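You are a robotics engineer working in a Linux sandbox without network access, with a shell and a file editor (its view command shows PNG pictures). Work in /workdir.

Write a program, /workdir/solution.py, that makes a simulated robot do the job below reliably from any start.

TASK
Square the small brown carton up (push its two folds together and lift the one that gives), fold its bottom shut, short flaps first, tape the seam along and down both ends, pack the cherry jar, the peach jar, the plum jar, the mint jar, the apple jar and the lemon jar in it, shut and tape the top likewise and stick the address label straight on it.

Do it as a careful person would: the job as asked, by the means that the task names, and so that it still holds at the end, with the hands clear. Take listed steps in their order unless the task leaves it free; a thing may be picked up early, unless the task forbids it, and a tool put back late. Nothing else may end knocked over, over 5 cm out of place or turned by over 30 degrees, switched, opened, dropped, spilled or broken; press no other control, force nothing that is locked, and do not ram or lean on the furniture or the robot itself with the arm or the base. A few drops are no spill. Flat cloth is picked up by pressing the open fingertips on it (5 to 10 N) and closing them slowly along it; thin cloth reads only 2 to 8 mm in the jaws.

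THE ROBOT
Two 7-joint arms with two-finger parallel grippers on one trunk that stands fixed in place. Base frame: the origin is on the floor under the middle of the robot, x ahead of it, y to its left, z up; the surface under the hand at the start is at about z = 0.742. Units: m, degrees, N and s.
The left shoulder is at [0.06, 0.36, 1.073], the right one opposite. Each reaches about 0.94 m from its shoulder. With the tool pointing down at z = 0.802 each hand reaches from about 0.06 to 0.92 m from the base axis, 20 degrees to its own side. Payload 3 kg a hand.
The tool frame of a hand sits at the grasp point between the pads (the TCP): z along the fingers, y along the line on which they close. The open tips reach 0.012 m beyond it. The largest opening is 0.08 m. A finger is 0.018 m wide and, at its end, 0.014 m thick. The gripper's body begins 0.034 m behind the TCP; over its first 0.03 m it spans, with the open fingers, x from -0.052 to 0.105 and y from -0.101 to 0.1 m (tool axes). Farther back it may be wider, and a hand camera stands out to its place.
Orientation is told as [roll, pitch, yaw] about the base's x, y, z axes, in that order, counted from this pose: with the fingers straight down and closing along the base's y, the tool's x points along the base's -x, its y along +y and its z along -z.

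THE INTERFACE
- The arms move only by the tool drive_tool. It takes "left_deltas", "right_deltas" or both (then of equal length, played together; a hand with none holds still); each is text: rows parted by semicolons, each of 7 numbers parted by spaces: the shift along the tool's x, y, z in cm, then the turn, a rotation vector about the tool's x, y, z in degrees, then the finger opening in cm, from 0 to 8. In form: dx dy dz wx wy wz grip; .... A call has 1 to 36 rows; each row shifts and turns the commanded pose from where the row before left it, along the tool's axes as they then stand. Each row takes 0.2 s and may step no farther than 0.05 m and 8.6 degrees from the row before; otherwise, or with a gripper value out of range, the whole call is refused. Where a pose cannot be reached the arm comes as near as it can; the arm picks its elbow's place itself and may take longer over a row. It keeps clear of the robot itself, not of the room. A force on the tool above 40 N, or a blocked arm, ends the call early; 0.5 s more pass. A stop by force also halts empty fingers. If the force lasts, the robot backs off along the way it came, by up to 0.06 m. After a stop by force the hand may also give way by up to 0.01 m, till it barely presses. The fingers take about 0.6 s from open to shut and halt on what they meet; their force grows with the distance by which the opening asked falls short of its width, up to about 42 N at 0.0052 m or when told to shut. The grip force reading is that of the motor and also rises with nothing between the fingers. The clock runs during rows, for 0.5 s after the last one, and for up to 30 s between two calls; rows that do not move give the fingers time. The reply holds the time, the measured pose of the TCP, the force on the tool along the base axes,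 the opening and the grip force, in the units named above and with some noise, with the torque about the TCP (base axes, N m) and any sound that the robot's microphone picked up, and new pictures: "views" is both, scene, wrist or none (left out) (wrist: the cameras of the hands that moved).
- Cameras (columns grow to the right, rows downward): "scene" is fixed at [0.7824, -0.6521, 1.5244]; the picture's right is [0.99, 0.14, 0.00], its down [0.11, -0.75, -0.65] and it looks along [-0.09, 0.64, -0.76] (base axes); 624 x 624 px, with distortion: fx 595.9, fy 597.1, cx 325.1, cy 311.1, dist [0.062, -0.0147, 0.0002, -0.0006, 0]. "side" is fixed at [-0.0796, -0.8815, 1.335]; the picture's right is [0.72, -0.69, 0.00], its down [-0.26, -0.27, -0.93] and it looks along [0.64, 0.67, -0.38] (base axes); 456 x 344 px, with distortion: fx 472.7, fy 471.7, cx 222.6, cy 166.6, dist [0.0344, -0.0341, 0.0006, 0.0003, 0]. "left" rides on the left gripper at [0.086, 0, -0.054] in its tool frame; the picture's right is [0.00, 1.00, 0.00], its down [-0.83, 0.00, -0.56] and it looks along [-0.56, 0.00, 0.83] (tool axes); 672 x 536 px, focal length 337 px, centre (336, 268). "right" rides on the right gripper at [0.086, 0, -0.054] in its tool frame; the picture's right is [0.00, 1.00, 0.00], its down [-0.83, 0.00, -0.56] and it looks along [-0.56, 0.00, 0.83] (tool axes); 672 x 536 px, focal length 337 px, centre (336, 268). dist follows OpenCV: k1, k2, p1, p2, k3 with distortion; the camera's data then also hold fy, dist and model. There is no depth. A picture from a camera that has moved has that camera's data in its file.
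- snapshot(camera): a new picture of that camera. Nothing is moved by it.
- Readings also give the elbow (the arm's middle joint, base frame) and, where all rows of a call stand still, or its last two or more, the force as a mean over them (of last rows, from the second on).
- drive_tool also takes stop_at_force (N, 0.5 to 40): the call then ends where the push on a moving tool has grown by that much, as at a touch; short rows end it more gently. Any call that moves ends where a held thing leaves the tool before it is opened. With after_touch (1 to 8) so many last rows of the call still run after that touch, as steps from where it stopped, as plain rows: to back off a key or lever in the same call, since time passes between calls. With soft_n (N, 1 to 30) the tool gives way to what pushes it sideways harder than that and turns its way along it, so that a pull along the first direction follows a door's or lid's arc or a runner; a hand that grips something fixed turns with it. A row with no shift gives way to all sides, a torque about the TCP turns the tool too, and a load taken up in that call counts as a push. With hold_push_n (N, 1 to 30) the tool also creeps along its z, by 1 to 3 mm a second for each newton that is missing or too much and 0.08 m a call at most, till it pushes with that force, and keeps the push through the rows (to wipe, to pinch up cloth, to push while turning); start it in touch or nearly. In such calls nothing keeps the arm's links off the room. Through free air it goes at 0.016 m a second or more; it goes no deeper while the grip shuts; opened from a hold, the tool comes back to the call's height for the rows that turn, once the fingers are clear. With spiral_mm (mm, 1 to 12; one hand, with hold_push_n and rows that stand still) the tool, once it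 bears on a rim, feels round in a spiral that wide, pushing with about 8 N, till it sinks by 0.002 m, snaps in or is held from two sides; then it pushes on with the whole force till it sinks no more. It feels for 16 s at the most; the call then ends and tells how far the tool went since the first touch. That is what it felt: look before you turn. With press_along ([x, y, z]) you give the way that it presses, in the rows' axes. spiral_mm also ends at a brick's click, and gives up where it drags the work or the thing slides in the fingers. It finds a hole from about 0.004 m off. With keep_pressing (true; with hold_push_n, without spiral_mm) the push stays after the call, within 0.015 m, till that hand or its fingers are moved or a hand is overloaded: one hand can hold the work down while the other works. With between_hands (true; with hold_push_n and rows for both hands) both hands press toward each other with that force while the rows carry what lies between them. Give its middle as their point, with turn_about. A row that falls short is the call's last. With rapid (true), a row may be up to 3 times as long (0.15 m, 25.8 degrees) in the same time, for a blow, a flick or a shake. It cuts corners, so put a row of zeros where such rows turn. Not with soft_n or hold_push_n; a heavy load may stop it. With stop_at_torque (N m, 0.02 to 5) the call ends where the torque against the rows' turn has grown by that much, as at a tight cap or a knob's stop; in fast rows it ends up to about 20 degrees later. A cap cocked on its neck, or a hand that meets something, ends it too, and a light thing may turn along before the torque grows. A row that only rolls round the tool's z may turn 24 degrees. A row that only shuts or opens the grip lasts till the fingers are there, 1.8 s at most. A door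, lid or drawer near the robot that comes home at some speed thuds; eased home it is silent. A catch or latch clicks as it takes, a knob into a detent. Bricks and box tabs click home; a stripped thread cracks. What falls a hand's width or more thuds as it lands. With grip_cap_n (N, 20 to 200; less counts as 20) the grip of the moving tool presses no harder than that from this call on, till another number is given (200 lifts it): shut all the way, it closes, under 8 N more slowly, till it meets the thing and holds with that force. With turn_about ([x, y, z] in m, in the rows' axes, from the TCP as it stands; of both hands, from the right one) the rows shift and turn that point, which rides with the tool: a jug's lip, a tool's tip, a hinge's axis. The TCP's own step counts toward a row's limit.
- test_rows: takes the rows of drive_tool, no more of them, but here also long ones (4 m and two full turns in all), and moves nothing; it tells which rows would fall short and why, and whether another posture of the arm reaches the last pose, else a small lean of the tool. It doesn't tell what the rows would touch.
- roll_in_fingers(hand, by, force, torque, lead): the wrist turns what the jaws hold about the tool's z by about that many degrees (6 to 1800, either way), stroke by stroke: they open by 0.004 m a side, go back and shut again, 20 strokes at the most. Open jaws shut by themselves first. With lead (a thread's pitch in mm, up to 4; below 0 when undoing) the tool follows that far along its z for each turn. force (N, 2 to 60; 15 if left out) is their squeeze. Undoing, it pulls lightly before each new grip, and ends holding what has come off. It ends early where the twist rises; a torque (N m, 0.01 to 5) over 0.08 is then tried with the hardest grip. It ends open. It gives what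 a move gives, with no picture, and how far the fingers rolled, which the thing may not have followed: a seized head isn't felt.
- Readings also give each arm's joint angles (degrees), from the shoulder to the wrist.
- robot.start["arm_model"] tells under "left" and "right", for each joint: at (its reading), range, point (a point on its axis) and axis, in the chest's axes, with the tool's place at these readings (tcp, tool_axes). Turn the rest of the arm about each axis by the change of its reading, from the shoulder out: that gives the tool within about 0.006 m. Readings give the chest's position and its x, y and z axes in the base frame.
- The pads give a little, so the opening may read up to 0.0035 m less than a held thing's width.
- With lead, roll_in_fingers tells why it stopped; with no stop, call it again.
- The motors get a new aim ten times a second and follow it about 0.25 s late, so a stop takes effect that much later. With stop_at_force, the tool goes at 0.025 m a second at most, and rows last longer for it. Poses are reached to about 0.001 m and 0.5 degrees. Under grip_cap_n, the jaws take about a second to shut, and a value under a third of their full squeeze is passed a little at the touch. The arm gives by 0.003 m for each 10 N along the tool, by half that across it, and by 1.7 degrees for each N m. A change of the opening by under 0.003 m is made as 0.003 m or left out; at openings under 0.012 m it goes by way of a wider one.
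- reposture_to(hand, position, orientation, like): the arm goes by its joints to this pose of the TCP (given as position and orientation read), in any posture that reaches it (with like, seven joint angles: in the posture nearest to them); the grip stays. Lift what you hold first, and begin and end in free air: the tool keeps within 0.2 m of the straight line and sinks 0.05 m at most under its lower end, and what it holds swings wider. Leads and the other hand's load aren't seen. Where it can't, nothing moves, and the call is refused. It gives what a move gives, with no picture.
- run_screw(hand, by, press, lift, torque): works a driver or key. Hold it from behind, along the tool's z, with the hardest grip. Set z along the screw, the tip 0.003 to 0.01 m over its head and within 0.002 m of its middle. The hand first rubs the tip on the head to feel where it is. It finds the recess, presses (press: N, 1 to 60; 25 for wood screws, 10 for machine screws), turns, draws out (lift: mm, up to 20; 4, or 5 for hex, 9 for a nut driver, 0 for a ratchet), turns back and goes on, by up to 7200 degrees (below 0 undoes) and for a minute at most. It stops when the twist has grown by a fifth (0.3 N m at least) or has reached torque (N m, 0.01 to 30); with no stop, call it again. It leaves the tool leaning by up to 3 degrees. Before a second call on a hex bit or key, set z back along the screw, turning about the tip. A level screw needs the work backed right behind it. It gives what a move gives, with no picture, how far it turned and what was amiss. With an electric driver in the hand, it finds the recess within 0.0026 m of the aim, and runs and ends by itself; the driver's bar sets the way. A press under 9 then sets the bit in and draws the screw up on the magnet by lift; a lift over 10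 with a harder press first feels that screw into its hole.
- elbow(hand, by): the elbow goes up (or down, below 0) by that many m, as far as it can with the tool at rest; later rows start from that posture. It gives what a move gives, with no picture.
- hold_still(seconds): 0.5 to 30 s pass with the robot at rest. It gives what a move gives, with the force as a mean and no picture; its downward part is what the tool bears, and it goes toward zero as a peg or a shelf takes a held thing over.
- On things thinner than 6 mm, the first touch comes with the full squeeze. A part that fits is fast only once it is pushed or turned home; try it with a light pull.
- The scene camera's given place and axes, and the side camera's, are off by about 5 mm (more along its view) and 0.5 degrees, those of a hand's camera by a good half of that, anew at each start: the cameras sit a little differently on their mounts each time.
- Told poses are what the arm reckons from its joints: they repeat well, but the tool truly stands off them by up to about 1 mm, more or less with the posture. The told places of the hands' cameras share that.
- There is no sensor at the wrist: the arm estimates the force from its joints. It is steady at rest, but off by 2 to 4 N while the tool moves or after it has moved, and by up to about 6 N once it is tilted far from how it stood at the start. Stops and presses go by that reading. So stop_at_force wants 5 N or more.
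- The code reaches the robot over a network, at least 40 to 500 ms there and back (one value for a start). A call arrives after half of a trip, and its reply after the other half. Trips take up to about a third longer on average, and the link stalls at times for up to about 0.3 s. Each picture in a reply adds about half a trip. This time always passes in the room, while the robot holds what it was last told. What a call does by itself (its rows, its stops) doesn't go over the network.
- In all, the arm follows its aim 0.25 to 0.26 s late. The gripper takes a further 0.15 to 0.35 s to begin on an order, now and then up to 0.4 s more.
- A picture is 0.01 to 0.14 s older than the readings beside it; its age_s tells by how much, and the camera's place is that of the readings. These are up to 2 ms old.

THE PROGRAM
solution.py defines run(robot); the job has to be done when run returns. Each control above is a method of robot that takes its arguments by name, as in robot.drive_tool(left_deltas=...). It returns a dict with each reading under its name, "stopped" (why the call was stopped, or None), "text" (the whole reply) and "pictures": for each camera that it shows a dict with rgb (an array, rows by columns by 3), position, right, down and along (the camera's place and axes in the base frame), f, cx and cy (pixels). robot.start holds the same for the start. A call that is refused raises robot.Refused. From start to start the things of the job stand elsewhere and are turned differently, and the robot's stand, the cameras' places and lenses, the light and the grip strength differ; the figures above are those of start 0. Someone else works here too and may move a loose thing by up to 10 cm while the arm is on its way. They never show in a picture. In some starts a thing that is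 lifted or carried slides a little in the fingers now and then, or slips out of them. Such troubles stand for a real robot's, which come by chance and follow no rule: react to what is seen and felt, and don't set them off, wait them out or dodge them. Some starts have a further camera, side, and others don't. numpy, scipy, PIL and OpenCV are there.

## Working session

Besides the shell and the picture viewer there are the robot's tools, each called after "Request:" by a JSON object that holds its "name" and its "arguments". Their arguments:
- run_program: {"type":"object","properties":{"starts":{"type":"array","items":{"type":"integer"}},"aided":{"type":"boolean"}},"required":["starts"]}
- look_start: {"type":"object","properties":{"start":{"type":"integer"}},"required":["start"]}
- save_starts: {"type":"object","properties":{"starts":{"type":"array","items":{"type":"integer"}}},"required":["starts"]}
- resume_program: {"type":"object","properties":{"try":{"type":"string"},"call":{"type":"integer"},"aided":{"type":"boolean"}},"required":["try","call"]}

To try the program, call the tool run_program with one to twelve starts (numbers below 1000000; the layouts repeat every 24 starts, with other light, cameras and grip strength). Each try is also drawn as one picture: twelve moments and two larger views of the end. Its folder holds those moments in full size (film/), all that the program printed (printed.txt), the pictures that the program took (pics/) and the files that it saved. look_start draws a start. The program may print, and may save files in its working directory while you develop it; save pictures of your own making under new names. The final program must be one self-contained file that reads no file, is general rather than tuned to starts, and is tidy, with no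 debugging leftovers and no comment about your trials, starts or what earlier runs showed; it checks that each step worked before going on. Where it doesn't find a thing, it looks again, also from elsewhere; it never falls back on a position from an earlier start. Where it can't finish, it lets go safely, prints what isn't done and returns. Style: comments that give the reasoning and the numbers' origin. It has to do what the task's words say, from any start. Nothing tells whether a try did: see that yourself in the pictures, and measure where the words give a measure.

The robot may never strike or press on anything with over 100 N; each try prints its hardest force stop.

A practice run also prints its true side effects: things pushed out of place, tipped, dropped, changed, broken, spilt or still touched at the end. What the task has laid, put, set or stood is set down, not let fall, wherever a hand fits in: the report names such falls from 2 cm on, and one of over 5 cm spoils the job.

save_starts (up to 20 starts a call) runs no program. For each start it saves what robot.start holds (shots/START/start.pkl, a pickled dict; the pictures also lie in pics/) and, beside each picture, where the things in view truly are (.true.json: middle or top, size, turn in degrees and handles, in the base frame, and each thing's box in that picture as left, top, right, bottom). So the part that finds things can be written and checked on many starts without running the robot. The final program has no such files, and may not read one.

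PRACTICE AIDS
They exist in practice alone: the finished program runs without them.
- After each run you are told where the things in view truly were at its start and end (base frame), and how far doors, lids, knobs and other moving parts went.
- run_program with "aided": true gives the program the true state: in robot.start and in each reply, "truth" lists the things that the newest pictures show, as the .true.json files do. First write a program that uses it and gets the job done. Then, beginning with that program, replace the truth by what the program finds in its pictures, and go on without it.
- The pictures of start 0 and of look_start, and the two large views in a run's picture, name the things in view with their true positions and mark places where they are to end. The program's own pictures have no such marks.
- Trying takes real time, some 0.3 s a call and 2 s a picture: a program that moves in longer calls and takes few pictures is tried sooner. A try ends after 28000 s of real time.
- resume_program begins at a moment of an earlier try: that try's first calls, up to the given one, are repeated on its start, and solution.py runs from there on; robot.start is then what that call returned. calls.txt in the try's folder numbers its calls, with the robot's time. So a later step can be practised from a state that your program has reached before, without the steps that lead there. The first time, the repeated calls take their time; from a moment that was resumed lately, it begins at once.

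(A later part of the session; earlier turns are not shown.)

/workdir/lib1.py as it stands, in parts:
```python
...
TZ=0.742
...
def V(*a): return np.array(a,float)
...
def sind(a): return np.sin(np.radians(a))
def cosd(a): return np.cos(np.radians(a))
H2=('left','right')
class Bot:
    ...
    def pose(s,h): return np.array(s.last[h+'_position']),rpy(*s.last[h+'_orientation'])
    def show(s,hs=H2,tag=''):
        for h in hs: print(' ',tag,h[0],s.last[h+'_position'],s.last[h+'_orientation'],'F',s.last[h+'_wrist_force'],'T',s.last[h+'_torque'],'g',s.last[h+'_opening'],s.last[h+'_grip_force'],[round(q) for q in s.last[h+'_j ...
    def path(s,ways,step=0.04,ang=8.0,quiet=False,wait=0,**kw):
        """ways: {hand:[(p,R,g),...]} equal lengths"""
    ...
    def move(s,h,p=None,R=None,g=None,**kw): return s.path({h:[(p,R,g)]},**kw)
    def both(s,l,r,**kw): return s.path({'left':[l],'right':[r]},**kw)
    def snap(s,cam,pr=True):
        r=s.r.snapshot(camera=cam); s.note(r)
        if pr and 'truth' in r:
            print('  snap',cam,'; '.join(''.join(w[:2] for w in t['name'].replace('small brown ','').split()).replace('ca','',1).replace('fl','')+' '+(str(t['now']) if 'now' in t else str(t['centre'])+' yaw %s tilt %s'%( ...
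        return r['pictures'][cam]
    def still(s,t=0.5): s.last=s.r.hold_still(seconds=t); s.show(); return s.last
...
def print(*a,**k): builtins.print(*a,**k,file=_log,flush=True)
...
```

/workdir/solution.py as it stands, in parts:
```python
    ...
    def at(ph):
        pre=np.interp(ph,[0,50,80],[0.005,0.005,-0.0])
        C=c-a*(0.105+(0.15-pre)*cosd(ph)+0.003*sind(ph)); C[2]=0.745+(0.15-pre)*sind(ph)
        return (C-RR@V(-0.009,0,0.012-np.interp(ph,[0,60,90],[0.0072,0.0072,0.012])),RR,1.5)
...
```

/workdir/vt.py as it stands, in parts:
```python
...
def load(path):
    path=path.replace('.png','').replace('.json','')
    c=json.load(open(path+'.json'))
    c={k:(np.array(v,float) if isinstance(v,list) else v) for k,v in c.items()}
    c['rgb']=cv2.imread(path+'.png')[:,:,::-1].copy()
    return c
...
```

View /workdir/start0/pics/000_side.png

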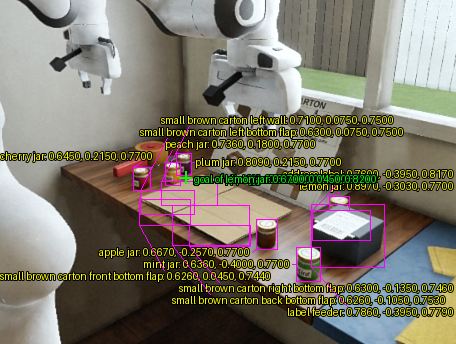

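```bash
cd /workdir; cat > kin.py <<'EOF'
import numpy as np, pickle
from scipy.spatial.transform import Rotation as Rot
from scipy.optimize import least_squares
R0=np.diag([-1.,1.,-1.]); X,Y,Z=np.eye(3)
def rpy(r,p,y): return Rot.from_euler('xyz',[r,p,y],degrees=True).as_matrix()@R0
def rot(ax,deg):
    ax=np.asarray(ax,float); ax=ax/np.linalg.norm(ax); a=np.radians(deg)
    K=np.array([[0,-ax[2],ax[1]],[ax[2],0,-ax[0]],[-ax[1],ax[0],0]]); return np.eye(3)+np.sin(a)*K+(1-np.cos(a))*K@K
S=pickle.load(open('/workdir/shots/0/start.pkl','rb'))
class Arm:
    def __init__(s,h,start=S):
        m=start['arm_model'][h]; c=np.array(start['chest position'])
        s.at=np.array(m['at']); s.lim=np.array(m['range']); s.pt=np.array(m['point'])+c; s.ax=np.array(m['axis']); s.tcp=np.array(m['tcp'])+c; s.R=np.array(m['tool_axes']).T
        u,_,vt=np.linalg.svd(s.R); s.R=u@vt; s.h=h
    def fk(s,q,full=False):
        R=np.eye(3); t=np.zeros(3); P=[];A=[]
        for i in range(7):
            P.append(R@s.pt[i]+t); A.append(R@s.ax[i])
            Q=rot(s.ax[i],q[i]-s.at[i]); t=t+R@(s.pt[i]-Q@s.pt[i]); R=R@Q
        if full: return R@s.tcp+t,R@s.R,np.array(P),np.array(A)
        return R@s.tcp+t,R@s.R
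    def ik(s,p,R,q0,it=60,pull=None,margin=3):
        q=np.array(q0,float)
        for k in range(it):
            p1,R1,P,A=s.fk(q,True)
            e=np.r_[p-p1,0.3*Rot.from_matrix(R@R1.T).as_rotvec()]
            if np.linalg.norm(e)<2e-4 and (pull is None or k>20): return q,True
            J=np.vstack([np.cross(A,p1-P).T,0.3*A.T])
            lo=q<=s.lim[:,0]+margin+1e-6; hi=q>=s.lim[:,1]-margin-1e-6
            for _ in range(2):
                Jp=J.T@np.linalg.inv(J@J.T+1e-4*np.eye(6)); d=Jp@e
                if pull is not None and k<=20: d+=0.3*(np.eye(7)-Jp@J)@np.radians(pull-q)
                bad=(lo&(d<0))|(hi&(d>0))
                if not bad.any(): break
                J=J.copy(); J[:,bad]=0
            d*=min(1,0.4/np.abs(d).max()); q=np.clip(q+np.degrees(d),s.lim[:,0]+margin,s.lim[:,1]-margin)
        return q,False
    def all(s,p,R,n=40,seed=0):
        rng=np.random.default_rng(seed); out=[]
        for _ in range(n):
            q0=rng.uniform(s.lim[:,0],s.lim[:,1]); q0[1]=abs(q0[1])*0.8; q0[0]*=0.5
            q,ok=s.ik(np.array(p,float),R,q0)
            if ok: out.append((q,s.fk(q,True)[2]))
        return out
    def report(s,p,R,n=60,k=8):
        o=[(q,P) for q,P in s.all(p,R,n) if abs(q[0])<125]
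        o.sort(key=lambda a:a[1][3][1])
        for q,P in o[::max(1,len(o)//k)]: print('   ',np.round(q).astype(int),'elbow',np.round(P[3],2),'wrist',np.round(P[4],2))
        if not o: print('    none')
def frame(z,x):
    z=np.array(z,float);z/=np.linalg.norm(z);x=np.array(x,float);x=x-z*(x@z);x/=np.linalg.norm(x);return np.stack([x,np.cross(z,x),z],1)
EOF
cat > /tmp/k1.py <<'EOF'
import sys; sys.path.insert(0,'/workdir')
from kin import *
L,Rr=Arm('left'),Arm('right')
print(L.fk([49,38,-16,127,-9,4,47])[0])
print('left fwd horizontal, camera up'); L.report([0.56,0.05,0.76],frame(X,Z))
print('left fwd horizontal, camera down'); L.report([0.56,0.05,0.76],frame(X,-Z))
print('left fwd 45'); L.report([0.56,0.05,0.76],rpy(0,-45,0))
print('left pointing -y'); L.report([0.68,0.12,0.88],frame(-Y,Z))
print('right pointing +y'); Rr.report([0.68,-0.1,0.88],frame(Y,Z))
print('left pitch +45');L.report([0.68,0.12,0.88],rpy(0,45,0))
print('left pitch +70');L.report([0.62,0.12,0.88],rpy(0,70,0))
EOF
time python3 /tmp/k1.py
```

```text
[0.54556748 0.05859086 0.74849964]
left fwd horizontal, camera up
    [ -76  -78  127  119 -104   40   17] elbow [0.05 0.03 1.09] wrist [0.35 0.02 0.84]
    [115  96 -63 118 -93  22  20] elbow [-0.    0.05  1.  ] wrist [0.35 0.02 0.84]
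    [-113  -52  161  122 -124   74    3] elbow [0.2  0.1  1.21] wrist [0.35 0.05 0.85]
    [  24   51   19  126 -145   95  -14] elbow [0.32 0.21 1.21] wrist [0.35 0.07 0.85]
    [  12   56   29  127 -153  100  -21] elbow [0.35 0.26 1.19] wrist [0.35 0.08 0.84]
    [   4   60   35  127 -159  103  -27] elbow [0.36 0.29 1.17] wrist [0.35 0.09 0.84]
    [-29  91  52 127 161 103 -61] elbow [0.37 0.46 1.01] wrist [0.35 0.13 0.8 ]
    [-31  94  53 127 159 103 -63] elbow [0.36 0.46 1.  ] wrist [0.35 0.13 0.8 ]
    [-33  96  53 127 156 102 -65] elbow [0.36 0.47 0.99] wrist [0.35 0.13 0.8 ]
left fwd horizontal, camera down
    [ 105   79  -53  119 -103   39 -163] elbow [0.04 0.03 1.09] wrist [0.35 0.02 0.84]
    [ 115   96  -63  118  -93   22 -160] elbow [-0.    0.05  1.  ] wrist [0.35 0.02 0.84]
    [-105  -55  154  122 -121   69 -175] elbow [0.17 0.08 1.2 ] wrist [0.35 0.04 0.85]
    [  23   52   20  126 -146   95 -195] elbow [0.32 0.22 1.21] wrist [0.35 0.07 0.85]
    [   5   59   34  127 -158  102 -206] elbow [0.36 0.29 1.18] wrist [0.35 0.09 0.84]
    [-32  95  53 127 158 102 116] elbow [0.36 0.47 1.  ] wrist [0.35 0.13 0.8 ]
    [-32  95  53 127 157 102 116] elbow [0.36 0.47 1.  ] wrist [0.35 0.13 0.8 ]
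    [-33  96  53 127 156 102 115] elbow [0.36 0.47 0.99] wrist [0.35 0.13 0.8 ]
left fwd 45
    [102  77 -54 114 128   9 -41] elbow [0.06 0.03 1.1 ] wrist [ 0.37 -0.01  0.86]
    [ 94  73 -64 127 -38 -27 112] elbow [0.11 0.04 1.13] wrist [0.44 0.13 0.93]
    [ 89  65 -47 105 161  -2 -90] elbow [0.12 0.05 1.16] wrist [ 0.41 -0.04  0.91]
    [ 80  56 -36 130  24 -25  40] elbow [0.16 0.07 1.19] wrist [0.37 0.11 0.86]
    [-102  -53  135  109 -140    2 -164] elbow [0.18 0.09 1.22] wrist [0.47 0.03 0.97]
    [  44   38  -12  118 -123   22 -204] elbow [0.25 0.19 1.27] wrist [0.47 0.09 0.96]
    [  40   37   -7  118 -123   24 -206] elbow [0.26 0.2  1.28] wrist [0.47 0.09 0.96]
    [ -30   70   62  126 -139   68  116] elbow [0.37 0.45 1.14] wrist [0.44 0.13 0.93]
    [ -32   73   64  127 -140   70  114] elbow [0.37 0.46 1.13] wrist [0.44 0.13 0.93]
left pointing -y
    [-123  -83  113  103  157  130   58] elbow [0.3  0.14 1.08] wrist [0.6  0.33 0.93]
    [ 53  76 -63 103 146 127  52] elbow [0.31 0.15 1.11] wrist [0.61 0.33 0.93]
    [ 42  62 -48 101 125 116  42] elbow [0.33 0.2  1.17] wrist [0.62 0.33 0.95]
    [ 37  58 -41 100 119 112  39] elbow [0.33 0.22 1.19] wrist [0.62 0.33 0.95]
    [ 32  54 -35 100 114 107  38] elbow [0.34 0.24 1.2 ] wrist [0.63 0.33 0.95]
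    [ 27  52 -29  99 110 104  37] elbow [0.34 0.26 1.21] wrist [0.63 0.33 0.95]
    [ 21  50 -22  99 105 100  35] elbow [0.34 0.28 1.22] wrist [0.63 0.33 0.95]
    [10 48 -8 99 97 92 34] elbow [0.35 0.32 1.22] wrist [0.63 0.33 0.95]
    [-23  53  32  99  74  70  36] elbow [0.35 0.44 1.2 ] wrist [0.63 0.33 0.95]
    [-29  57  40  99  67  65  37] elbow [0.35 0.46 1.19] wrist [0.63 0.33 0.95]
    [-46  76  62 102  40  48  49] elbow [0.33 0.54 1.11] wrist [0.61 0.33 0.94]
    [-54  95  74 104   8  40  68] elbow [0.31 0.57 1.02] wrist [0.6  0.33 0.91]
right pointing +y
    [-52  95  74 104   9  39  67] elbow [ 0.32 -0.56  1.02] wrist [ 0.6  -0.31  0.91]
    [-38  68  55 100  54  53  42] elbow [ 0.35 -0.5   1.15] wrist [ 0.62 -0.31  0.95]
    [-21  54  33  98  75  69  35] elbow [ 0.35 -0.43  1.2 ] wrist [ 0.63 -0.31  0.95]
    [ 21  50 -19  99 105  97  35] elbow [ 0.34 -0.28  1.22] wrist [ 0.63 -0.31  0.95]
    [ 31  53 -32  99 113 104  37] elbow [ 0.33 -0.24  1.21] wrist [ 0.63 -0.31  0.95]
    [ 38  57 -40 100 120 109  40] elbow [ 0.33 -0.22  1.19] wrist [ 0.62 -0.31  0.95]
    [ 41  60 -44 100 123 112  41] elbow [ 0.33 -0.2   1.18] wrist [ 0.62 -0.31  0.95]
    [ 55  77 -63 102 148 126  53] elbow [ 0.3  -0.14  1.11] wrist [ 0.61 -0.31  0.93]
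left pitch +45
    none
left pitch +70
    none
real	0m5.315s
user	0m5.245s
sys	0m0.075s
```

```bash
cd /workdir; cat > solution.py <<'EOF'
import sys; sys.path.insert(0,'/workdir')
from lib1 import *
def run(robot):
    b=Bot(robot)
    c=V(0.677,0.045,0.744); yaw=0
    Rc=rot(Z,yaw); a=Rc@Y; e=Rc@X
    RL=Rc@rpy(0,0,-35); RR=Rc@rpy(0,0,90)
    tl=c-e*(0.042+0.076)+a*0.045; tl[2]=0.7472
    pl=tl-RL@V(-0.009,0.014,0.012)
    xr=-0.025
    tr=c-a*0.255+e*xr; tr[2]=TZ+0.001; pr=tr-RR@V(-0.009,0,0.012)
    b.both((pl-e*0.015+Z*0.05,RL,0),(pr-a*0.01+Z*0.05,RR,1.5))
    b.both((pl-e*0.015,RL,0),(pr-a*0.01,RR,1.5),step=0.02,wait=1)
    b.snap('left')
    b.move('left',pl+e*0.003,step=0.005,wait=1)
    b.snap('left')
    b.move('left',pl+e*0.003-Z*0.009,step=0.003,wait=2)
    b.snap('left')
    b.move('right',pr+a*0.005,RR,step=0.003,wait=2)
    b.snap('left')
    def at(ph):
        pre=np.interp(ph,[0,30,50],[0.005,0.005,0.003])
        C=c+e*xr-a*(0.105+(0.15-pre)*cosd(ph)+0.003*sind(ph)); C[2]=0.745+(0.15-pre)*sind(ph)
        return (C-RR@V(-0.009,0,0.012-np.interp(ph,[0,60,90],[0.003,0.0072,0.012])),RR,1.5)
    for top in (15,30,45):
        b.path({'right':[at(p) for p in np.arange(top-12,top+1,3)]},step=0.01,wait=1); b.show(['left'])
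        b.snap('left')
    b.snap('scene')
    b.move('right',b.cmd['right'][0]-a*0.08,step=0.01,wait=2)
    b.snap('left')
    b.move('left',pl-e*0.03+Z*0.03)
    b.still(3)
    b.snap('left')
EOF
```

```text
(no output)
```

Request:
{"name": "resume_program", "arguments": {"try": "011_start0", "call": 41, "aided": true}}

```text
start 0: the program ran to its end; ended at 90 s after 21 calls; force stops 1, the hardest at 42 N; side effects: none; picture: runs/014_start0/film.png
truly, at the start (base frame, m): small brown carton middle [0.71, 0.045, 0.744], turned -90.0 degrees; cherry jar middle [0.645, 0.215, 0.77], turned -105.0 degrees; small brown carton inside top [0.67, 0.045, 0.82], turned -90.0 degrees; peach jar middle [0.736, 0.18, 0.77], turned -87.0 degrees; plum jar middle [0.809, 0.215, 0.77], turned -91.0 degrees; mint jar middle [0.636, -0.4, 0.77], turned -87.0 degrees; apple jar middle [0.667, -0.257, 0.77], turned -166.0 degrees; lemon jar middle [0.897, -0.303, 0.77], turned -11.0 degrees; address label middle [0.76, -0.395, 0.817], turned -90.0 degrees; small brown carton left bottom flap middle [0.63, 0.075, 0.75], turned to 0.0 degrees (shut 90.0, open 0.0); small brown carton front bottom flap middle [0.626, 0.045, 0.744], turned to 0.0 degrees (shut 90.0, open 0.0); small brown carton right bottom flap middle [0.63, -0.135, 0.746], turned to -0.0 degrees (shut 90.0, open 0.0); small brown carton back bottom flap middle [0.626, -0.105, 0.753], turned to 0.0 degrees (shut 90.0, open 0.0); small brown carton left wall middle [0.71, 0.075, 0.75], turned to 2.0 degrees (shut 90.0, open 0.0); label feeder middle [0.786, -0.395, 0.779], turned -90.0 degrees; small brown carton right wall middle [0.71, -0.135, 0.746], turned to 2.0 degrees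 (shut 90.0, open 0.0)
truly, at the end (base frame, m): small brown carton middle [0.686, 0.052, 0.744], turned -89.0 degrees; cherry jar middle [0.584, 0.4, 0.77], turned -105.0 degrees; small brown carton inside top [0.647, 0.052, 0.82], turned -89.0 degrees; peach jar middle [0.661, 0.41, 0.77], turned -117.0 degrees; plum jar middle [0.585, 0.249, 0.77], turned -91.0 degrees; mint jar middle [0.681, -0.55, 0.77], turned -87.0 degrees; apple jar middle [0.6, -0.55, 0.77], turned -166.0 degrees; lemon jar middle [0.897, -0.303, 0.77], turned -11.0 degrees; address label middle [0.76, -0.395, 0.817], turned -90.0 degrees; small brown carton left bottom flap middle [0.606, 0.082, 0.75], turned to -0.2 degrees (shut 90.0, open 0.0); small brown carton front bottom flap middle [0.603, 0.051, 0.744], turned to 0.6 degrees (shut 90.0, open 0.0); small brown carton left wall middle [0.686, 0.082, 0.75], turned to 2.0 degrees (shut 90.0, open 0.0); small brown carton right wall middle [0.688, -0.128, 0.746], turned to 2.0 degrees (shut 90.0, open 0.0); small brown carton right bottom flap middle [0.608, -0.129, 0.747], turned to 0.4 degrees (shut 90.0, open 0.0); label feeder middle [0.786, -0.395, 0.779], turned -90.0 degrees; small brown carton back bottom flap middle [0.604, -0.098, 0.753], turned to 0.0 degrees (shut 90.0, open 0.0)
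truly, parts that move: small brown carton left bottom flap turns from 90 (shut) to 0 (open) degrees: 0 at the start, -0.2 to 4.9 on the way, -0.2 at the end; small brown carton front bottom flap turns from 90 (shut) to 0 (open) degrees: 0 at the start, -4 to 0.6 on the way, 0.6 at the end; small brown carton right bottom flap turns from 90 (shut) to 0 (open) degrees: -0 at the start, -0 to 0.4 on the way, 0.4 at the end; small brown carton back bottom flap turns from 90 (shut) to 0 (open) degrees: 0 at the start, 0 to 0 on the way, 0 at the end; small brown carton left wall turns from 90 (shut) to 0 (open) degrees: 2 at the start, 2 to 13.2 on the way, 2 at the end; small brown carton right wall turns from 90 (shut) to 0 (open) degrees: 2 at the start, 2 to 13.2 on the way, 2 at the end; small brown carton back wall turns from 90 (shut) to 0 (open) degrees: 178 at the start, 166.8 to 178 on the way, 178 at the end; small brown carton left top flap turns from 90 (shut) to 0 (open) degrees: 0 at the start, 0 to 0 on the way, 0 at the end
```

```bash
cd /workdir; W=200 ./lg
```

```text
/workdir/runs/014_start0
   l [0.5286, 0.0837, 0.8103] [-0.5, 0.0, -34.7] F [-0.4, 3.4, -0.8] T [-0.28, 0.04, 0.02] g 0.0 31.7 [19, 26, 11, 128, -9, 27, 2]  
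   r [0.6518, -0.2281, 0.8049] [-0.1, -0.1, 89.8] F [0.2, -0.7, -0.5] T [0.04, 0.18, 0.14] g 0.0152 0.0 [-6, 35, 18, 114, -18, 34, -65]  
   l [0.5292, 0.0838, 0.7602] [-0.2, -0.1, -34.9] F [-1.4, 1.3, -0.3] T [0.05, -0.18, 0.06] g 0.0 32.4 [21, 33, 8, 126, -12, 22, 4]  
   r [0.6518, -0.2284, 0.7554] [-0.1, 0.0, 89.8] F [0.7, -0.5, -0.1] T [0.05, 0.08, 0.07] g 0.0152 0.1 [-4, 41, 15, 112, -21, 30, -64]  
  snap left  [0.677, 0.045, 0.744] yaw -90.0 tilt 0; lebo 0.3; frbo 0.1; riwa 2.0; ribo 0.0; bawa 178.0; babo 0.0; rito 0.0
   l [0.5465, 0.0837, 0.7597] [-0.2, 0.0, -34.9] F [-2.3, 1.6, -0.3] T [-0.24, -0.16, -0.07] g 0.0 32.3 [20, 35, 8, 123, -11, 23, 2]  
  snap left  [0.679, 0.045, 0.744] yaw -91.0 tilt 0; lebo 0.3; frbo 0.1; riwa 2.0; ribo 0.0; bawa 178.0; lewa 2.0; babo 0.0
   l [0.5469, 0.0834, 0.7566] [0.1, -0.3, -34.9] F [-6.6, 3.9, 12.5] T [-0.17, -0.1, 0.0] g 0.0 32.3 [20, 35, 8, 122, -12, 23, 3]  
  snap left  [0.679, 0.045, 0.744] yaw -91.0 tilt 0; lebo 0.3; frbo -0.0; riwa 2.0; ribo 0.0; bawa 178.0; lewa 2.0; babo 0.0
   r [0.653, -0.2174, 0.7554] [-0.1, 0.3, 89.8] F [2.1, -7.6, 0.0] T [0.03, 0.09, -0.07] g 0.0155 0.9 [-2, 42, 15, 111, -21, 30, -62]  
  snap left  [0.68, 0.046, 0.744] yaw -90.0 tilt 0; lebo 0.3; frbo -0.0; riwa 2.0; ribo 0.0; bawa 178.0; babo 0.0; lewa 2.0
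   r [0.653, -0.2136, 0.79] [-0.2, 0.3, 89.8] F [2.5, -6.0, -3.0] T [-0.04, 0.02, -0.09] g 0.0152 0.0 [-3, 37, 17, 112, -20, 33, -63]  
   l [0.5473, 0.0839, 0.7574] [0.2, -0.5, -34.7] F [-6.0, 5.5, 14.1] T [-0.11, -0.28, 0.12] g 0.0 32.5 [21, 35, 8, 123, -12, 22, 3]  
  snap left  [0.68, 0.046, 0.747] yaw -90.0 tilt 1; lebo 1.5; frbo -0.6; riwa 13.2; ribo 0.0; bawa 166.8; babo 0.0; lewa 13.2
   r [0.6552, -0.2073, 0.8249] [-0.4, 0.7, 89.7] F [5.1, -21.2, -3.3] T [-0.28, -0.39, 0.03] g 0.0152 0.0 [-3, 34, 18, 112, -18, 37, -63]  
   l [0.5476, 0.0846, 0.762] [0.4, -1.1, -34.3] F [-10.0, 10.4, 24.2] T [-0.23, -0.47, 0.32] g 0.0 32.2 [21, 34, 8, 123, -12, 22, 4]  
  snap left  [0.68, 0.049, 0.762] yaw -90.0 tilt 6; lebo 4.9; frbo -4.0; riwa 12.5; ribo 0.0; bawa 167.5; babo 0.0; lewa 12.5
   r [0.6587, -0.1963, 0.8539] [-0.6, 1.2, 89.6] F [-0.9, 1.2, -2.5] T [-0.19, -0.06, 0.02] g 0.0152 0.1 [-3, 31, 19, 111, -17, 40, -63] stopped in row 6 (left hand): the force on the tool passed its 
   l [0.5488, 0.0877, 0.7641] [0.8, -1.6, -33.8] F [0.0, 0.9, -1.1] T [-0.11, 0.05, 0.22] g 0.0059 0.0 [21, 34, 7, 124, -12, 21, 4] stopped in row 6 (left hand): the force on the tool passed its limit
  snap left  [0.686, 0.052, 0.744] yaw -89.0 tilt 0; lebo -0.2; frbo 0.6; riwa 2.0; ribo 0.4; lewa 2.0; bawa 178.0; babo 0.0
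  snap scene  [0.686, 0.052, 0.744] yaw -89.0 tilt 0; lebo -0.2; frbo 0.6; riwa 2.0; ribo 0.4; lewa 2.0; bawa 178.0; babo 0.0
   r [0.6588, -0.2771, 0.8538] [-0.6, 1.1, 89.5] F [-2.4, 2.2, -1.1] T [-0.17, -0.18, 0.0] g 0.0152 0.0 [-10, 29, 18, 115, -16, 38, -70]  
  snap left  [0.686, 0.052, 0.744] yaw -89.0 tilt 0; lebo -0.2; frbo 0.6; lewa 2.0; riwa 2.0; ribo 0.4; babo 0.0
   l [0.5127, 0.0836, 0.7903] [0.7, -1.6, -33.9] F [0.9, 1.4, -0.8] T [-0.03, 0.27, 0.08] g 0.0 0.0 [22, 27, 8, 131, -12, 21, 6]  
   l [0.5128, 0.0835, 0.7904] [0.7, -1.5, -34.0] F [0.5, 1.5, -0.8] T [-0.02, 0.23, 0.06] g 0.0 0.1 [22, 27, 8, 131, -12, 21, 6]  
   r [0.659, -0.2773, 0.8539] [-0.6, 1.1, 89.5] F [-2.2, 2.8, -2.0] T [-0.33, -0.19, 0.01] g 0.0152 0.1 [-10, 29, 18, 115, -16, 38, -70]  
  snap left  [0.686, 0.052, 0.744] yaw -89.0 tilt 0; lebo -0.2; frbo 0.6; lewa 2.0; riwa 2.0; ribo 0.4; babo 0.0
```

```bash
cd /workdir
cat > solution.py <<'EOF'
import sys; sys.path.insert(0,'/workdir')
from lib1 import *
def run(robot):
    b=Bot(robot)
    c=V(0.677,0.045,0.744); yaw=0
    Rc=rot(Z,yaw); a=Rc@Y; e=Rc@X
    lean=7
    RL=rot(e,-lean)@Rc@rpy(0,0,-90); RR=rot(e,lean)@Rc@rpy(0,0,90)
    print(RL[:,2],RR[:,2],RL[:,0],RR[:,0])
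    tip=V(-0.009,0,0.012)
    def L(d,h): 
        t=c+a*(0.105-d); t[2]=h; return (t-RL@tip,RL,0)
    def R(d,h): 
        t=c-a*(0.255-d); t[2]=h; return (t-RR@tip,RR,0)
    def tips(): print('   tips',*[b.pose(h)[0]+b.pose(h)[1]@tip for h in H2])
    b.both(L(-0.015,0.80),R(-0.015,0.80))
    for hl,hr in ((0.7447,0.7505),(0.7447,0.747),(0.746,0.7505)):
        print('==',hl,hr)
        b.both(L(-0.015,hl),R(-0.015,hr),step=0.02,wait=1); tips()
        for d in (0.005,0.012):
            b.both(L(d,hl),R(d,hr),step=0.004,wait=1); tips()
        b.snap('left')
        for up in (0.008,0.02):
            b.both(L(0.014,hl),R(0.014,hr+up),step=0.003,wait=1); tips()
            b.snap('left')
        if b.T['carton left wall']['now']>5: break
        b.both(L(0.014,hl),R(0.014,hr),step=0.005,wait=1,quiet=True)
        b.both(L(-0.015,hl),R(-0.015,hr),step=0.005,wait=1,quiet=True)
EOF
```

```text
(no output)
```

Request:
{"name": "resume_program", "arguments": {"try": "011_start0", "call": 41, "aided": true}}

```text
start 0: the program ran to its end; ended at 77 s after 9 calls; force stops 0; side effects: gift carton is still touched; gift carton right is still touched; gift carton back is still touched; gift carton left is still touched; picture: runs/015_start0/film.png
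truly, at the start (base frame, m): small brown carton middle [0.71, 0.045, 0.744], turned -90.0 degrees; cherry jar middle [0.645, 0.215, 0.77], turned -105.0 degrees; small brown carton inside top [0.67, 0.045, 0.82], turned -90.0 degrees; peach jar middle [0.736, 0.18, 0.77], turned -87.0 degrees; plum jar middle [0.809, 0.215, 0.77], turned -91.0 degrees; mint jar middle [0.636, -0.4, 0.77], turned -87.0 degrees; apple jar middle [0.667, -0.257, 0.77], turned -166.0 degrees; lemon jar middle [0.897, -0.303, 0.77], turned -11.0 degrees; address label middle [0.76, -0.395, 0.817], turned -90.0 degrees; small brown carton left bottom flap middle [0.63, 0.075, 0.75], turned to 0.0 degrees (shut 90.0, open 0.0); small brown carton front bottom flap middle [0.626, 0.045, 0.744], turned to 0.0 degrees (shut 90.0, open 0.0); small brown carton right bottom flap middle [0.63, -0.135, 0.746], turned to -0.0 degrees (shut 90.0, open 0.0); small brown carton back bottom flap middle [0.626, -0.105, 0.753], turned to 0.0 degrees (shut 90.0, open 0.0); small brown carton left wall middle [0.71, 0.075, 0.75], turned to 2.0 degrees (shut 90.0, open 0.0); label feeder middle [0.786, -0.395, 0.779], turned -90.0 degrees; small brown carton right wall middle [0.71, -0.135, 0.746], turned to 2.0 degrees (shut 90.0, open 0.0)
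truly, at the end (base frame, m): small brown carton middle [0.678, 0.045, 0.744], turned -90.0 degrees; cherry jar middle [0.584, 0.4, 0.77], turned -105.0 degrees; small brown carton inside top [0.638, 0.045, 0.82], turned -90.0 degrees; peach jar middle [0.661, 0.41, 0.77], turned -117.0 degrees; plum jar middle [0.585, 0.249, 0.77], turned -91.0 degrees; mint jar middle [0.681, -0.55, 0.77], turned -87.0 degrees; apple jar middle [0.6, -0.55, 0.77], turned -166.0 degrees; lemon jar middle [0.897, -0.303, 0.77], turned -11.0 degrees; address label middle [0.76, -0.395, 0.817], turned -90.0 degrees; small brown carton left wall middle [0.678, 0.076, 0.761], turned to 10.3 degrees (shut 90.0, open 0.0); small brown carton right wall middle [0.677, -0.135, 0.757], turned to 10.3 degrees (shut 90.0, open 0.0); small brown carton left top flap middle [0.758, 0.076, 0.761], turned to 0.0 degrees (shut 90.0, open 0.0); small brown carton back wall middle [0.677, -0.103, 0.774], turned to 169.7 degrees (shut 90.0, open 0.0); small brown carton left bottom flap middle [0.598, 0.077, 0.761], turned to 0.3 degrees (shut 90.0, open 0.0); small brown carton right top flap middle [0.757, -0.135, 0.757], turned to 0.0 degrees (shut 90.0, open 0.0); small brown carton right bottom flap middle [0.597, -0.134, 0.757], turned to 0.0 degrees (shut 90.0, open 0.0)
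truly, parts that move: small brown carton left bottom flap turns from 90 (shut) to 0 (open) degrees: 0 at the start, 0 to 0.3 on the way, 0.3 at the end; small brown carton front bottom flap turns from 90 (shut) to 0 (open) degrees: 0 at the start, 0 to 0 on the way, 0 at the end; small brown carton right bottom flap turns from 90 (shut) to 0 (open) degrees: -0 at the start, -0 to -0 on the way, 0 at the end; small brown carton back bottom flap turns from 90 (shut) to 0 (open) degrees: 0 at the start, 0 to 0 on the way, 0 at the end; small brown carton left wall turns from 90 (shut) to 0 (open) degrees: 2 at the start, 2 to 10.3 on the way, 10.3 at the end; small brown carton right wall turns from 90 (shut) to 0 (open) degrees: 2 at the start, 2 to 10.3 on the way, 10.3 at the end; small brown carton back wall turns from 90 (shut) to 0 (open) degrees: 178 at the start, 169.7 to 178 on the way, 169.7 at the end; small brown carton left top flap turns from 90 (shut) to 0 (open) degrees: 0 at the start, 0 to 0 on the way, 0 at the end
```

```bash
cd /workdir; W=150 ./lg
```

```text
/workdir/runs/015_start0
[ 0.     -0.1219 -0.9925] [ 0.      0.1219 -0.9925] [-0.      0.9925 -0.1219] [-0.     -0.9925 -0.1219]
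   l [0.6767, 0.1752, 0.8111] [-0.2, -7.1, -89.9] F [-0.5, 1.0, -0.2] T [-0.1, -0.1, 0.07] g 0.0 31.7 [-7, 40, 24, 106, -14, 36, -67]  
   r [0.6771, -0.2345, 0.8105] [-0.1, -6.8, 90.0] F [-1.1, -0.4, -2.3] T [-0.03, 0.02, 0.03] g 0.0 32.1 [-12, 38, 23, 110, -13, 34, -73]  
== 0.7447 0.7505
   l [0.6768, 0.1755, 0.7556] [-0.2, -7.0, -89.9] F [-1.2, 0.3, 0.1] T [0.0, -0.17, 0.21] g 0.0 31.8 [-5, 47, 21, 104, -16, 31, -66]  
   r [0.6772, -0.2349, 0.7617] [-0.1, -6.8, 90.0] F [1.0, -0.7, -2.1] T [0.09, 0.15, 0.05] g 0.0 32.1 [-10, 44, 20, 108, -15, 30, -72]  
   tips [0.6768 0.1651 0.7448] [ 0.6772 -0.2245  0.7509]
   l [0.6776, 0.16, 0.7553] [-0.3, -6.7, -89.7] F [-1.0, 11.2, 0.0] T [-0.07, -0.07, 0.04] g 0.0 31.7 [-3, 47, 21, 103, -16, 32, -65]  
   r [0.6776, -0.2199, 0.7613] [-0.1, -6.5, 89.7] F [0.0, -11.5, -2.3] T [0.09, 0.1, -0.1] g 0.0 31.9 [-8, 44, 20, 107, -15, 30, -70]  
   tips [0.6776 0.1497 0.7444] [ 0.6777 -0.2096  0.7504]
   l [0.6786, 0.16, 0.7557] [-0.3, -6.4, -89.4] F [-1.0, 22.4, 1.5] T [0.06, -0.07, 0.02] g 0.0 32.1 [-3, 47, 20, 102, -16, 32, -64]  
   r [0.679, -0.2193, 0.7612] [0.0, -6.1, 89.4] F [0.0, -23.1, -1.7] T [-0.17, 0.08, 0.01] g 0.0 31.6 [-8, 45, 20, 106, -15, 31, -70]  
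   tips [0.6786 0.1497 0.7448] [ 0.6791 -0.2091  0.7502]
  snap left  [0.677, 0.045, 0.744] yaw -90.0 tilt 0; lewa 2.0; riwa 2.0; bawa 178.0; rito 0.0; leto 0.0; lebo 0.3; ribo 0.0
   l [0.6792, 0.1596, 0.7558] [-0.3, -6.2, -89.3] F [-1.3, 26.3, 1.7] T [0.06, -0.1, 0.0] g 0.0 31.5 [-3, 48, 20, 102, -16, 32, -64]  
   r [0.679, -0.2191, 0.7691] [0.0, -6.0, 89.3] F [-1.4, -26.3, -3.0] T [-0.16, -0.07, -0.11] g 0.0 32.4 [-8, 44, 20, 107, -15, 32, -70]  
   tips [0.6793 0.1494 0.7448] [ 0.6791 -0.2089  0.7581]
  snap left  [0.678, 0.045, 0.744] yaw -90.0 tilt 0; lewa 5.1; riwa 5.1; bawa 174.9; leto 0.0; rito 0.0; lebo 0.3; ribo 0.0
   l [0.6792, 0.1597, 0.7558] [-0.3, -6.3, -89.4] F [-1.2, 26.4, 1.6] T [0.04, -0.11, -0.02] g 0.0 32.5 [-3, 48, 20, 102, -16, 32, -64]  
   r [0.6785, -0.2176, 0.7826] [-0.1, -6.1, 89.4] F [-0.6, -22.7, -1.2] T [-0.25, -0.05, 0.03] g 0.0 32.2 [-8, 42, 21, 107, -14, 32, -70]  
   tips [0.6792 0.1494 0.7449] [ 0.6786 -0.2074  0.7716]
  snap left  [0.678, 0.045, 0.744] yaw -90.0 tilt 0; lewa 10.3; riwa 10.3; leto 0.0; bawa 169.7; lebo 0.3; rito 0.0; ribo 0.0
```

```bash
cd /workdir
tail -4 runs/015_start0/calls.txt | cut -c1-150
cat > solution.py <<'EOF'
import sys; sys.path.insert(0,'/workdir')
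from lib1 import *
def run(robot):
    b=Bot(robot)
    c=V(0.677,0.045,0.744); yaw=0
    Rc=rot(Z,yaw); a=Rc@Y; e=Rc@X
    tip=V(-0.009,0,0.012)
    def L(d,h,lean=7): 
        RL=rot(e,-lean)@Rc@rpy(0,0,-90)
        t=c+a*(0.105-d); t[2]=h; return (t-RL@tip,RL,0)
    def R(d,h,lean=7): 
        RR=rot(e,lean)@Rc@rpy(0,0,90)
        t=c-a*(0.255-d); t[2]=h; return (t-RR@tip,RR,0)
    def tips(): print('   tips',*[b.pose(h)[0]+b.pose(h)[1]@tip for h in H2])
    b.both(L(-0.015,0.80),R(-0.015,0.80),quiet=True)
    hl,hr=0.7447,0.7505
    b.both(L(-0.015,hl),R(-0.015,hr),step=0.02,wait=1,quiet=True)
    b.both(L(0.012,hl),R(0.012,hr),step=0.005,wait=1); tips()
    def at(ph):
        pre=np.interp(ph,[2,8,20,40,120],[0.012,0.012,0.006,0.003,0.003])
        lean=np.interp(ph,[30,70],[7,26])
        low=np.interp(ph,[20,60,90],[0,0.008,0.015])
        return (L(pre,0.7447+0.018*(sind(lean)-sind(7))*1.1,lean), R(pre+0.15*(1-cosd(ph))-np.interp(ph,[10,90],[0,0.003]),0.7453+0.15*sind(ph)-low))
    def go(p0,p1):
        w=[at(p) for p in np.arange(p0,p1+0.1,2)]
        b.path({'left':[x[0] for x in w],'right':[x[1] for x in w]},step=0.01,wait=1); tips(); b.snap('left')
    def back():
        l,r=b.cmd['left'],b.cmd['right']
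        ph=b.T['carton left wall']['now']
        w=[at(p) for p in np.arange(ph-3,ph-40,-3)]
        b.path({'right':[(x[1][0]-a*0.012,x[1][1],0) for x in w]},step=0.01,wait=1,quiet=True); print('released'); b.snap('left')
        b.still(5); b.snap('left')
    go(4,20); go(22,40); go(42,70)
    b.snap('scene')
    back()
EOF
```

```text
47 74.8 s drive_tool
48 74.9 s snapshot
49 76.6 s drive_tool
50 76.7 s snapshot
```

Request:
{"name": "resume_program", "arguments": {"try": "011_start0", "call": 41, "aided": true}}

```text
start 0: the program ran to its end; ended at 92 s after 14 calls; force stops 0; side effects: gift carton left is still touched; picture: runs/016_start0/film.png
truly, at the start (base frame, m): small brown carton middle [0.71, 0.045, 0.744], turned -90.0 degrees; cherry jar middle [0.645, 0.215, 0.77], turned -105.0 degrees; small brown carton inside top [0.67, 0.045, 0.82], turned -90.0 degrees; peach jar middle [0.736, 0.18, 0.77], turned -87.0 degrees; plum jar middle [0.809, 0.215, 0.77], turned -91.0 degrees; mint jar middle [0.636, -0.4, 0.77], turned -87.0 degrees; apple jar middle [0.667, -0.257, 0.77], turned -166.0 degrees; lemon jar middle [0.897, -0.303, 0.77], turned -11.0 degrees; address label middle [0.76, -0.395, 0.817], turned -90.0 degrees; small brown carton left bottom flap middle [0.63, 0.075, 0.75], turned to 0.0 degrees (shut 90.0, open 0.0); small brown carton front bottom flap middle [0.626, 0.045, 0.744], turned to 0.0 degrees (shut 90.0, open 0.0); small brown carton right bottom flap middle [0.63, -0.135, 0.746], turned to -0.0 degrees (shut 90.0, open 0.0); small brown carton back bottom flap middle [0.626, -0.105, 0.753], turned to 0.0 degrees (shut 90.0, open 0.0); small brown carton left wall middle [0.71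, 0.075, 0.75], turned to 2.0 degrees (shut 90.0, open 0.0); label feeder middle [0.786, -0.395, 0.779], turned -90.0 degrees; small brown carton right wall middle [0.71, -0.135, 0.746], turned to 2.0 degrees (shut 90.0, open 0.0)
truly, at the end (base frame, m): small brown carton middle [0.676, 0.041, 0.746], turned -90.0 degrees; cherry jar middle [0.584, 0.4, 0.77], turned -105.0 degrees; small brown carton inside top [0.637, 0.04, 0.823], turned -90.0 degrees; peach jar middle [0.661, 0.41, 0.77], turned -117.0 degrees; plum jar middle [0.585, 0.249, 0.77], turned -91.0 degrees; mint jar middle [0.681, -0.55, 0.77], turned -87.0 degrees; apple jar middle [0.6, -0.55, 0.77], turned -166.0 degrees; lemon jar middle [0.897, -0.303, 0.77], turned -11.0 degrees; address label middle [0.76, -0.395, 0.817], turned -90.0 degrees; small brown carton left wall middle [0.676, 0.077, 0.779], turned to 22.0 degrees (shut 90.0, open 0.0); small brown carton right wall middle [0.677, -0.135, 0.771], turned to 22.0 degrees (shut 90.0, open 0.0); small brown carton back wall middle [0.677, -0.099, 0.803], turned to 158.0 degrees (shut 90.0, open 0.0); small brown carton left top flap middle [0.756, 0.077, 0.779], turned to 0.0 degrees (shut 90.0, open 0.0); small brown carton left bottom flap middle [0.596, 0.077, 0.779], turned to 0.3 degrees (shut 90.0, open 0.0); small brown carton right top flap middle [0.757, -0.134, 0.77], turned to 0.0 degrees (shut 90.0, open 0.0); small brown carton right bottom flap middle [0.597, -0.135, 0.77], turned to 0.0 degrees (shut 90.0, open 0.0)
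truly, parts that move: small brown carton left bottom flap turns from 90 (shut) to 0 (open) degrees: 0 at the start, 0 to 0.3 on the way, 0.3 at the end; small brown carton front bottom flap turns from 90 (shut) to 0 (open) degrees: 0 at the start, 0 to 0 on the way, 0 at the end; small brown carton right bottom flap turns from 90 (shut) to 0 (open) degrees: -0 at the start, -0 to -0 on the way, 0 at the end; small brown carton back bottom flap turns from 90 (shut) to 0 (open) degrees: 0 at the start, 0 to 0 on the way, 0 at the end; small brown carton left wall turns from 90 (shut) to 0 (open) degrees: 2 at the start, 2 to 70.9 on the way, 22 at the end; small brown carton right wall turns from 90 (shut) to 0 (open) degrees: 2 at the start, 2 to 70.9 on the way, 22 at the end; small brown carton back wall turns from 90 (shut) to 0 (open) degrees: 178 at the start, 109.1 to 178 on the way, 158 at the end; small brown carton left top flap turns from 90 (shut) to 0 (open) degrees: 0 at the start, 0 to 0 on the way, 0 at the end
```

```bash
cd /workdir; W=150 ./lg
```

```text
/workdir/runs/016_start0
   l [0.6783, 0.16, 0.7554] [-0.3, -6.3, -89.4] F [-1.2, 22.8, -0.7] T [0.04, -0.11, -0.01] g 0.0 31.7 [-3, 47, 20, 102, -16, 32, -64]  
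   r [0.6785, -0.2195, 0.7614] [0.0, -6.1, 89.4] F [-1.2, -23.1, -2.0] T [-0.07, 0.01, -0.12] g 0.0 31.9 [-8, 44, 20, 106, -15, 31, -70]  
   tips [0.6783 0.1497 0.7445] [ 0.6786 -0.2093  0.7504]
   l [0.6778, 0.1599, 0.7552] [-0.3, -6.7, -89.6] F [-1.2, 13.3, -1.2] T [-0.09, -0.1, 0.0] g 0.0 32.1 [-3, 47, 21, 103, -16, 32, -65]  
   r [0.6784, -0.2104, 0.809] [-0.1, -6.5, 89.8] F [-1.9, -10.8, -1.7] T [-0.02, -0.13, -0.09] g 0.0 32.2 [-9, 39, 22, 108, -13, 35, -70]  
   tips [0.6778 0.1496 0.7443] [ 0.6785 -0.2001  0.7981]
  snap left  [0.677, 0.044, 0.744] yaw -90.0 tilt 0; lewa 20.4; riwa 20.4; leto 0.0; bawa 159.6; lebo 0.3; rito 0.0; ribo 0.0
   l [0.6776, 0.1619, 0.7561] [-0.1, -11.6, -89.7] F [-0.9, 7.3, -1.3] T [0.13, -0.1, 0.04] g 0.0 32.4 [-8, 48, 25, 104, -14, 29, -69]  
   r [0.6779, -0.1857, 0.851] [-0.2, -6.7, 89.9] F [-0.1, -6.3, -0.7] T [-0.19, 0.08, 0.0] g 0.0 32.3 [-8, 35, 24, 108, -12, 39, -69]  
   tips [0.6776 0.1507 0.7462] [ 0.678  -0.1754  0.8401]
  snap left  [0.676, 0.045, 0.745] yaw -90.0 tilt 1; lewa 39.7; riwa 39.7; leto 0.0; lebo 0.3; bawa 140.3; rito 0.0; ribo 0.0
   l [0.6772, 0.1642, 0.7573] [-0.1, -25.9, -89.8] F [-1.6, 7.9, -2.2] T [-0.05, 0.02, 0.35] g 0.0 32.5 [-22, 54, 37, 106, -7, 26, -82]  
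   r [0.6792, -0.1233, 0.8959] [-0.5, -6.9, 89.9] F [-2.3, -6.3, 13.4] T [-0.05, 0.09, 0.03] g 0.0 31.4 [-4, 33, 26, 103, -11, 44, -64]  
   tips [0.6772 0.1509 0.7504] [ 0.6793 -0.1129  0.8851]
  snap left  [0.676, 0.045, 0.748] yaw -90.0 tilt 2; lewa 70.9; riwa 70.9; leto 0.0; lebo 0.3; bawa 109.1; rito 0.0; ribo 0.0
  snap scene  [0.676, 0.045, 0.748] yaw -90.0 tilt 2; lewa 70.9; riwa 70.9; leto 0.0; lebo 0.3; bawa 109.1; rito 0.0; ribo 0.0
released
  snap left  [0.676, 0.042, 0.746] yaw -90.0 tilt 1; lewa 22.0; riwa 22.0; bawa 158.0; leto 0.0; lebo 0.3; rito 0.0; ribo 0.0
   l [0.677, 0.1602, 0.7583] [-0.1, -26.1, -90.0] F [-1.4, 1.9, -1.9] T [-0.19, 0.07, 0.41] g 0.0 31.9 [-22, 54, 37, 106, -7, 26, -82]  
   r [0.6775, -0.2059, 0.8337] [-0.1, -6.8, 90.0] F [-2.4, 1.8, -0.5] T [-0.27, -0.16, 0.0] g 0.0 31.9 [-10, 36, 24, 109, -12, 37, -71]  
  snap left  [0.676, 0.041, 0.746] yaw -90.0 tilt 1; lewa 22.0; riwa 22.0; bawa 158.0; leto 0.0; lebo 0.3; rito 0.0; ribo 0.0
```

```bash
cd /workdir
cat > solution.py <<'EOF'
import sys; sys.path.insert(0,'/workdir')
from lib1 import *
def run(robot):
    b=Bot(robot)
    c=V(0.677,0.045,0.744); yaw=0
    Rc=rot(Z,yaw); a=Rc@Y; e=Rc@X
    tip=V(-0.009,0,0.012); hook=V(0,-0.04,0.012); pad=V(0,0.04,0.012)
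    def L(d,h,lean=7): 
        RL=rot(e,-lean)@Rc@rpy(0,0,-90)
        t=c+a*(0.105-d); t[2]=h; return (t-RL@tip,RL,0)
    def R(d,h,lean=10,pt=hook): 
        RR=rot(e,lean)@Rc@rpy(0,0,0)
        t=c-a*(0.255-d); t[2]=h; return (t-RR@pt,RR,8)
    def tips(): print('   tips',b.pose('left')[0]+b.pose('left')[1]@tip,*[b.pose('right')[0]+b.pose('right')[1]@q for q in (hook,pad)])
    b.both(L(-0.015,0.80),R(-0.015,0.80),quiet=True)
    hl,hr=0.7447,0.7505
    b.both(L(-0.015,hl),R(-0.015,hr),step=0.02,wait=1,quiet=True)
    b.both(L(0.012,hl),R(0.012,hr),step=0.005,wait=1); tips()
    def at(ph):
        pre=np.interp(ph,[2,8,20,40,120],[0.012,0.012,0.006,0.003,0.002])
        lean=np.interp(ph,[30,70],[7,26])
        low=np.interp(ph,[20,60,72,78],[0,0.008,0.009,0.014])
        return (L(pre,0.7447+0.018*(sind(lean)-sind(7)),lean), R(pre+0.15*(1-cosd(ph))-np.interp(ph,[10,90],[0,0.003]),0.7453+0.15*sind(ph)-low))
    def go(p0,p1):
        w=[at(p) for p in np.arange(p0,p1+0.1,2)]
        b.path({'left':[x[0] for x in w],'right':[x[1] for x in w]},step=0.01,wait=1); tips(); b.snap('left')
    go(4,20); 
    if b.T['carton left wall']['now']<10: return
    go(22,60); go(62,78)
    b.snap('scene')
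    b.move('left',b.cmd['left'][0]+a*0.03+Z*0.02,step=0.01,wait=1); b.snap('left')
    b.move('left',b.cmd['left'][0]+a*0.12+Z*0.2); b.snap('left')
    def top(ph,pre=None):
        pre=np.interp(ph,[78,100,125],[0.003,0.003,0.0]) if pre is None else pre
        return R(0.079+0.15*(1-cosd(ph))-0.001,0.748+0.15*sind(ph)-pre,np.interp(ph,[78,100],[10,-5]),pad)
    for p0,p1 in ((80,100),(102,120),(122,136)):
        b.path({'right':[top(p) for p in np.arange(p0,p1+0.1,2)]},step=0.01,wait=1); tips(); b.snap('left')
    b.snap('scene')
    b.path({'right':[top(p,-0.004) for p in np.arange(132,89,-3)]},step=0.01,wait=1); b.snap('left')
    b.move('right',b.cmd['right'][0]+Z*0.05); b.snap('left'); b.still(5); b.snap('left')
EOF
```

```text
(no output)
```

Request:
{"name": "resume_program", "arguments": {"try": "011_start0", "call": 41, "aided": true}}

```text
start 0: the program ran to its end; ended at 109 s after 27 calls; force stops 0; side effects: none; picture: runs/017_start0/film.png
truly, at the start (base frame, m): small brown carton middle [0.71, 0.045, 0.744], turned -90.0 degrees; cherry jar middle [0.645, 0.215, 0.77], turned -105.0 degrees; small brown carton inside top [0.67, 0.045, 0.82], turned -90.0 degrees; peach jar middle [0.736, 0.18, 0.77], turned -87.0 degrees; plum jar middle [0.809, 0.215, 0.77], turned -91.0 degrees; mint jar middle [0.636, -0.4, 0.77], turned -87.0 degrees; apple jar middle [0.667, -0.257, 0.77], turned -166.0 degrees; lemon jar middle [0.897, -0.303, 0.77], turned -11.0 degrees; address label middle [0.76, -0.395, 0.817], turned -90.0 degrees; small brown carton left bottom flap middle [0.63, 0.075, 0.75], turned to 0.0 degrees (shut 90.0, open 0.0); small brown carton front bottom flap middle [0.626, 0.045, 0.744], turned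 to 0.0 degrees (shut 90.0, open 0.0); small brown carton right bottom flap middle [0.63, -0.135, 0.746], turned to -0.0 degrees (shut 90.0, open 0.0); small brown carton back bottom flap middle [0.626, -0.105, 0.753], turned to 0.0 degrees (shut 90.0, open 0.0); small brown carton left wall middle [0.71, 0.075, 0.75], turned to 2.0 degrees (shut 90.0, open 0.0); label feeder middle [0.786, -0.395, 0.779], turned -90.0 degrees; small brown carton right wall middle [0.71, -0.135, 0.746], turned to 2.0 degrees (shut 90.0, open 0.0)
truly, at the end (base frame, m): small brown carton middle [0.679, 0.12, 0.744], turned -91.0 degrees; cherry jar middle [0.584, 0.4, 0.77], turned -105.0 degrees; small brown carton inside top [0.64, 0.121, 0.82], turned -91.0 degrees; peach jar middle [0.661, 0.41, 0.77], turned -117.0 degrees; plum jar middle [0.585, 0.25, 0.77], turned -91.0 degrees; mint jar middle [0.681, -0.55, 0.77], turned -87.0 degrees; apple jar middle [0.6, -0.55, 0.77], turned -166.0 degrees; lemon jar middle [0.897, -0.303, 0.77], turned -11.0 degrees; address label middle [0.76, -0.395, 0.817], turned -90.0 degrees; small brown carton left wall middle [0.68, 0.159, 0.781], turned to 26.5 degrees (shut 90.0, open 0.0); small brown carton left bottom flap middle [0.6, 0.16, 0.781], turned to 0.4 degrees (shut 90.0, open 0.0); small brown carton left top flap middle [0.76, 0.158, 0.781], turned to 0.0 degrees (shut 90.0, open 0.0); small brown carton front bottom flap middle [0.595, 0.122, 0.744], turned to 0.1 degrees (shut 90.0, open 0.0); small brown carton front top flap middle [0.763, 0.119, 0.744], turned to 0.0 degrees (shut 90.0, open 0.0); small brown carton back wall middle [0.677, -0.014, 0.814], turned to 153.5 degrees (shut 90.0, open 0.0); small brown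 carton back top flap middle [0.76, -0.015, 0.814], turned to 0.0 degrees (shut 90.0, open 0.0)
truly, parts that move: small brown carton left bottom flap turns from 90 (shut) to 0 (open) degrees: 0 at the start, 0 to 0.4 on the way, 0.4 at the end; small brown carton front bottom flap turns from 90 (shut) to 0 (open) degrees: 0 at the start, 0 to 0.1 on the way, 0.1 at the end; small brown carton right bottom flap turns from 90 (shut) to 0 (open) degrees: -0 at the start, -0 to -0 on the way, 0 at the end; small brown carton back bottom flap turns from 90 (shut) to 0 (open) degrees: 0 at the start, 0 to 0.1 on the way, 0.1 at the end; small brown carton left wall turns from 90 (shut) to 0 (open) degrees: 2 at the start, 2 to 78.7 on the way, 26.5 at the end; small brown carton right wall turns from 90 (shut) to 0 (open) degrees: 2 at the start, 2 to 78.6 on the way, 26.5 at the end; small brown carton back wall turns from 90 (shut) to 0 (open) degrees: 178 at the start, 101.4 to 178 on the way, 153.5 at the end; small brown carton left top flap turns from 90 (shut) to 0 (open) degrees: 0 at the start, 0 to 0 on the way, 0 at the end
```

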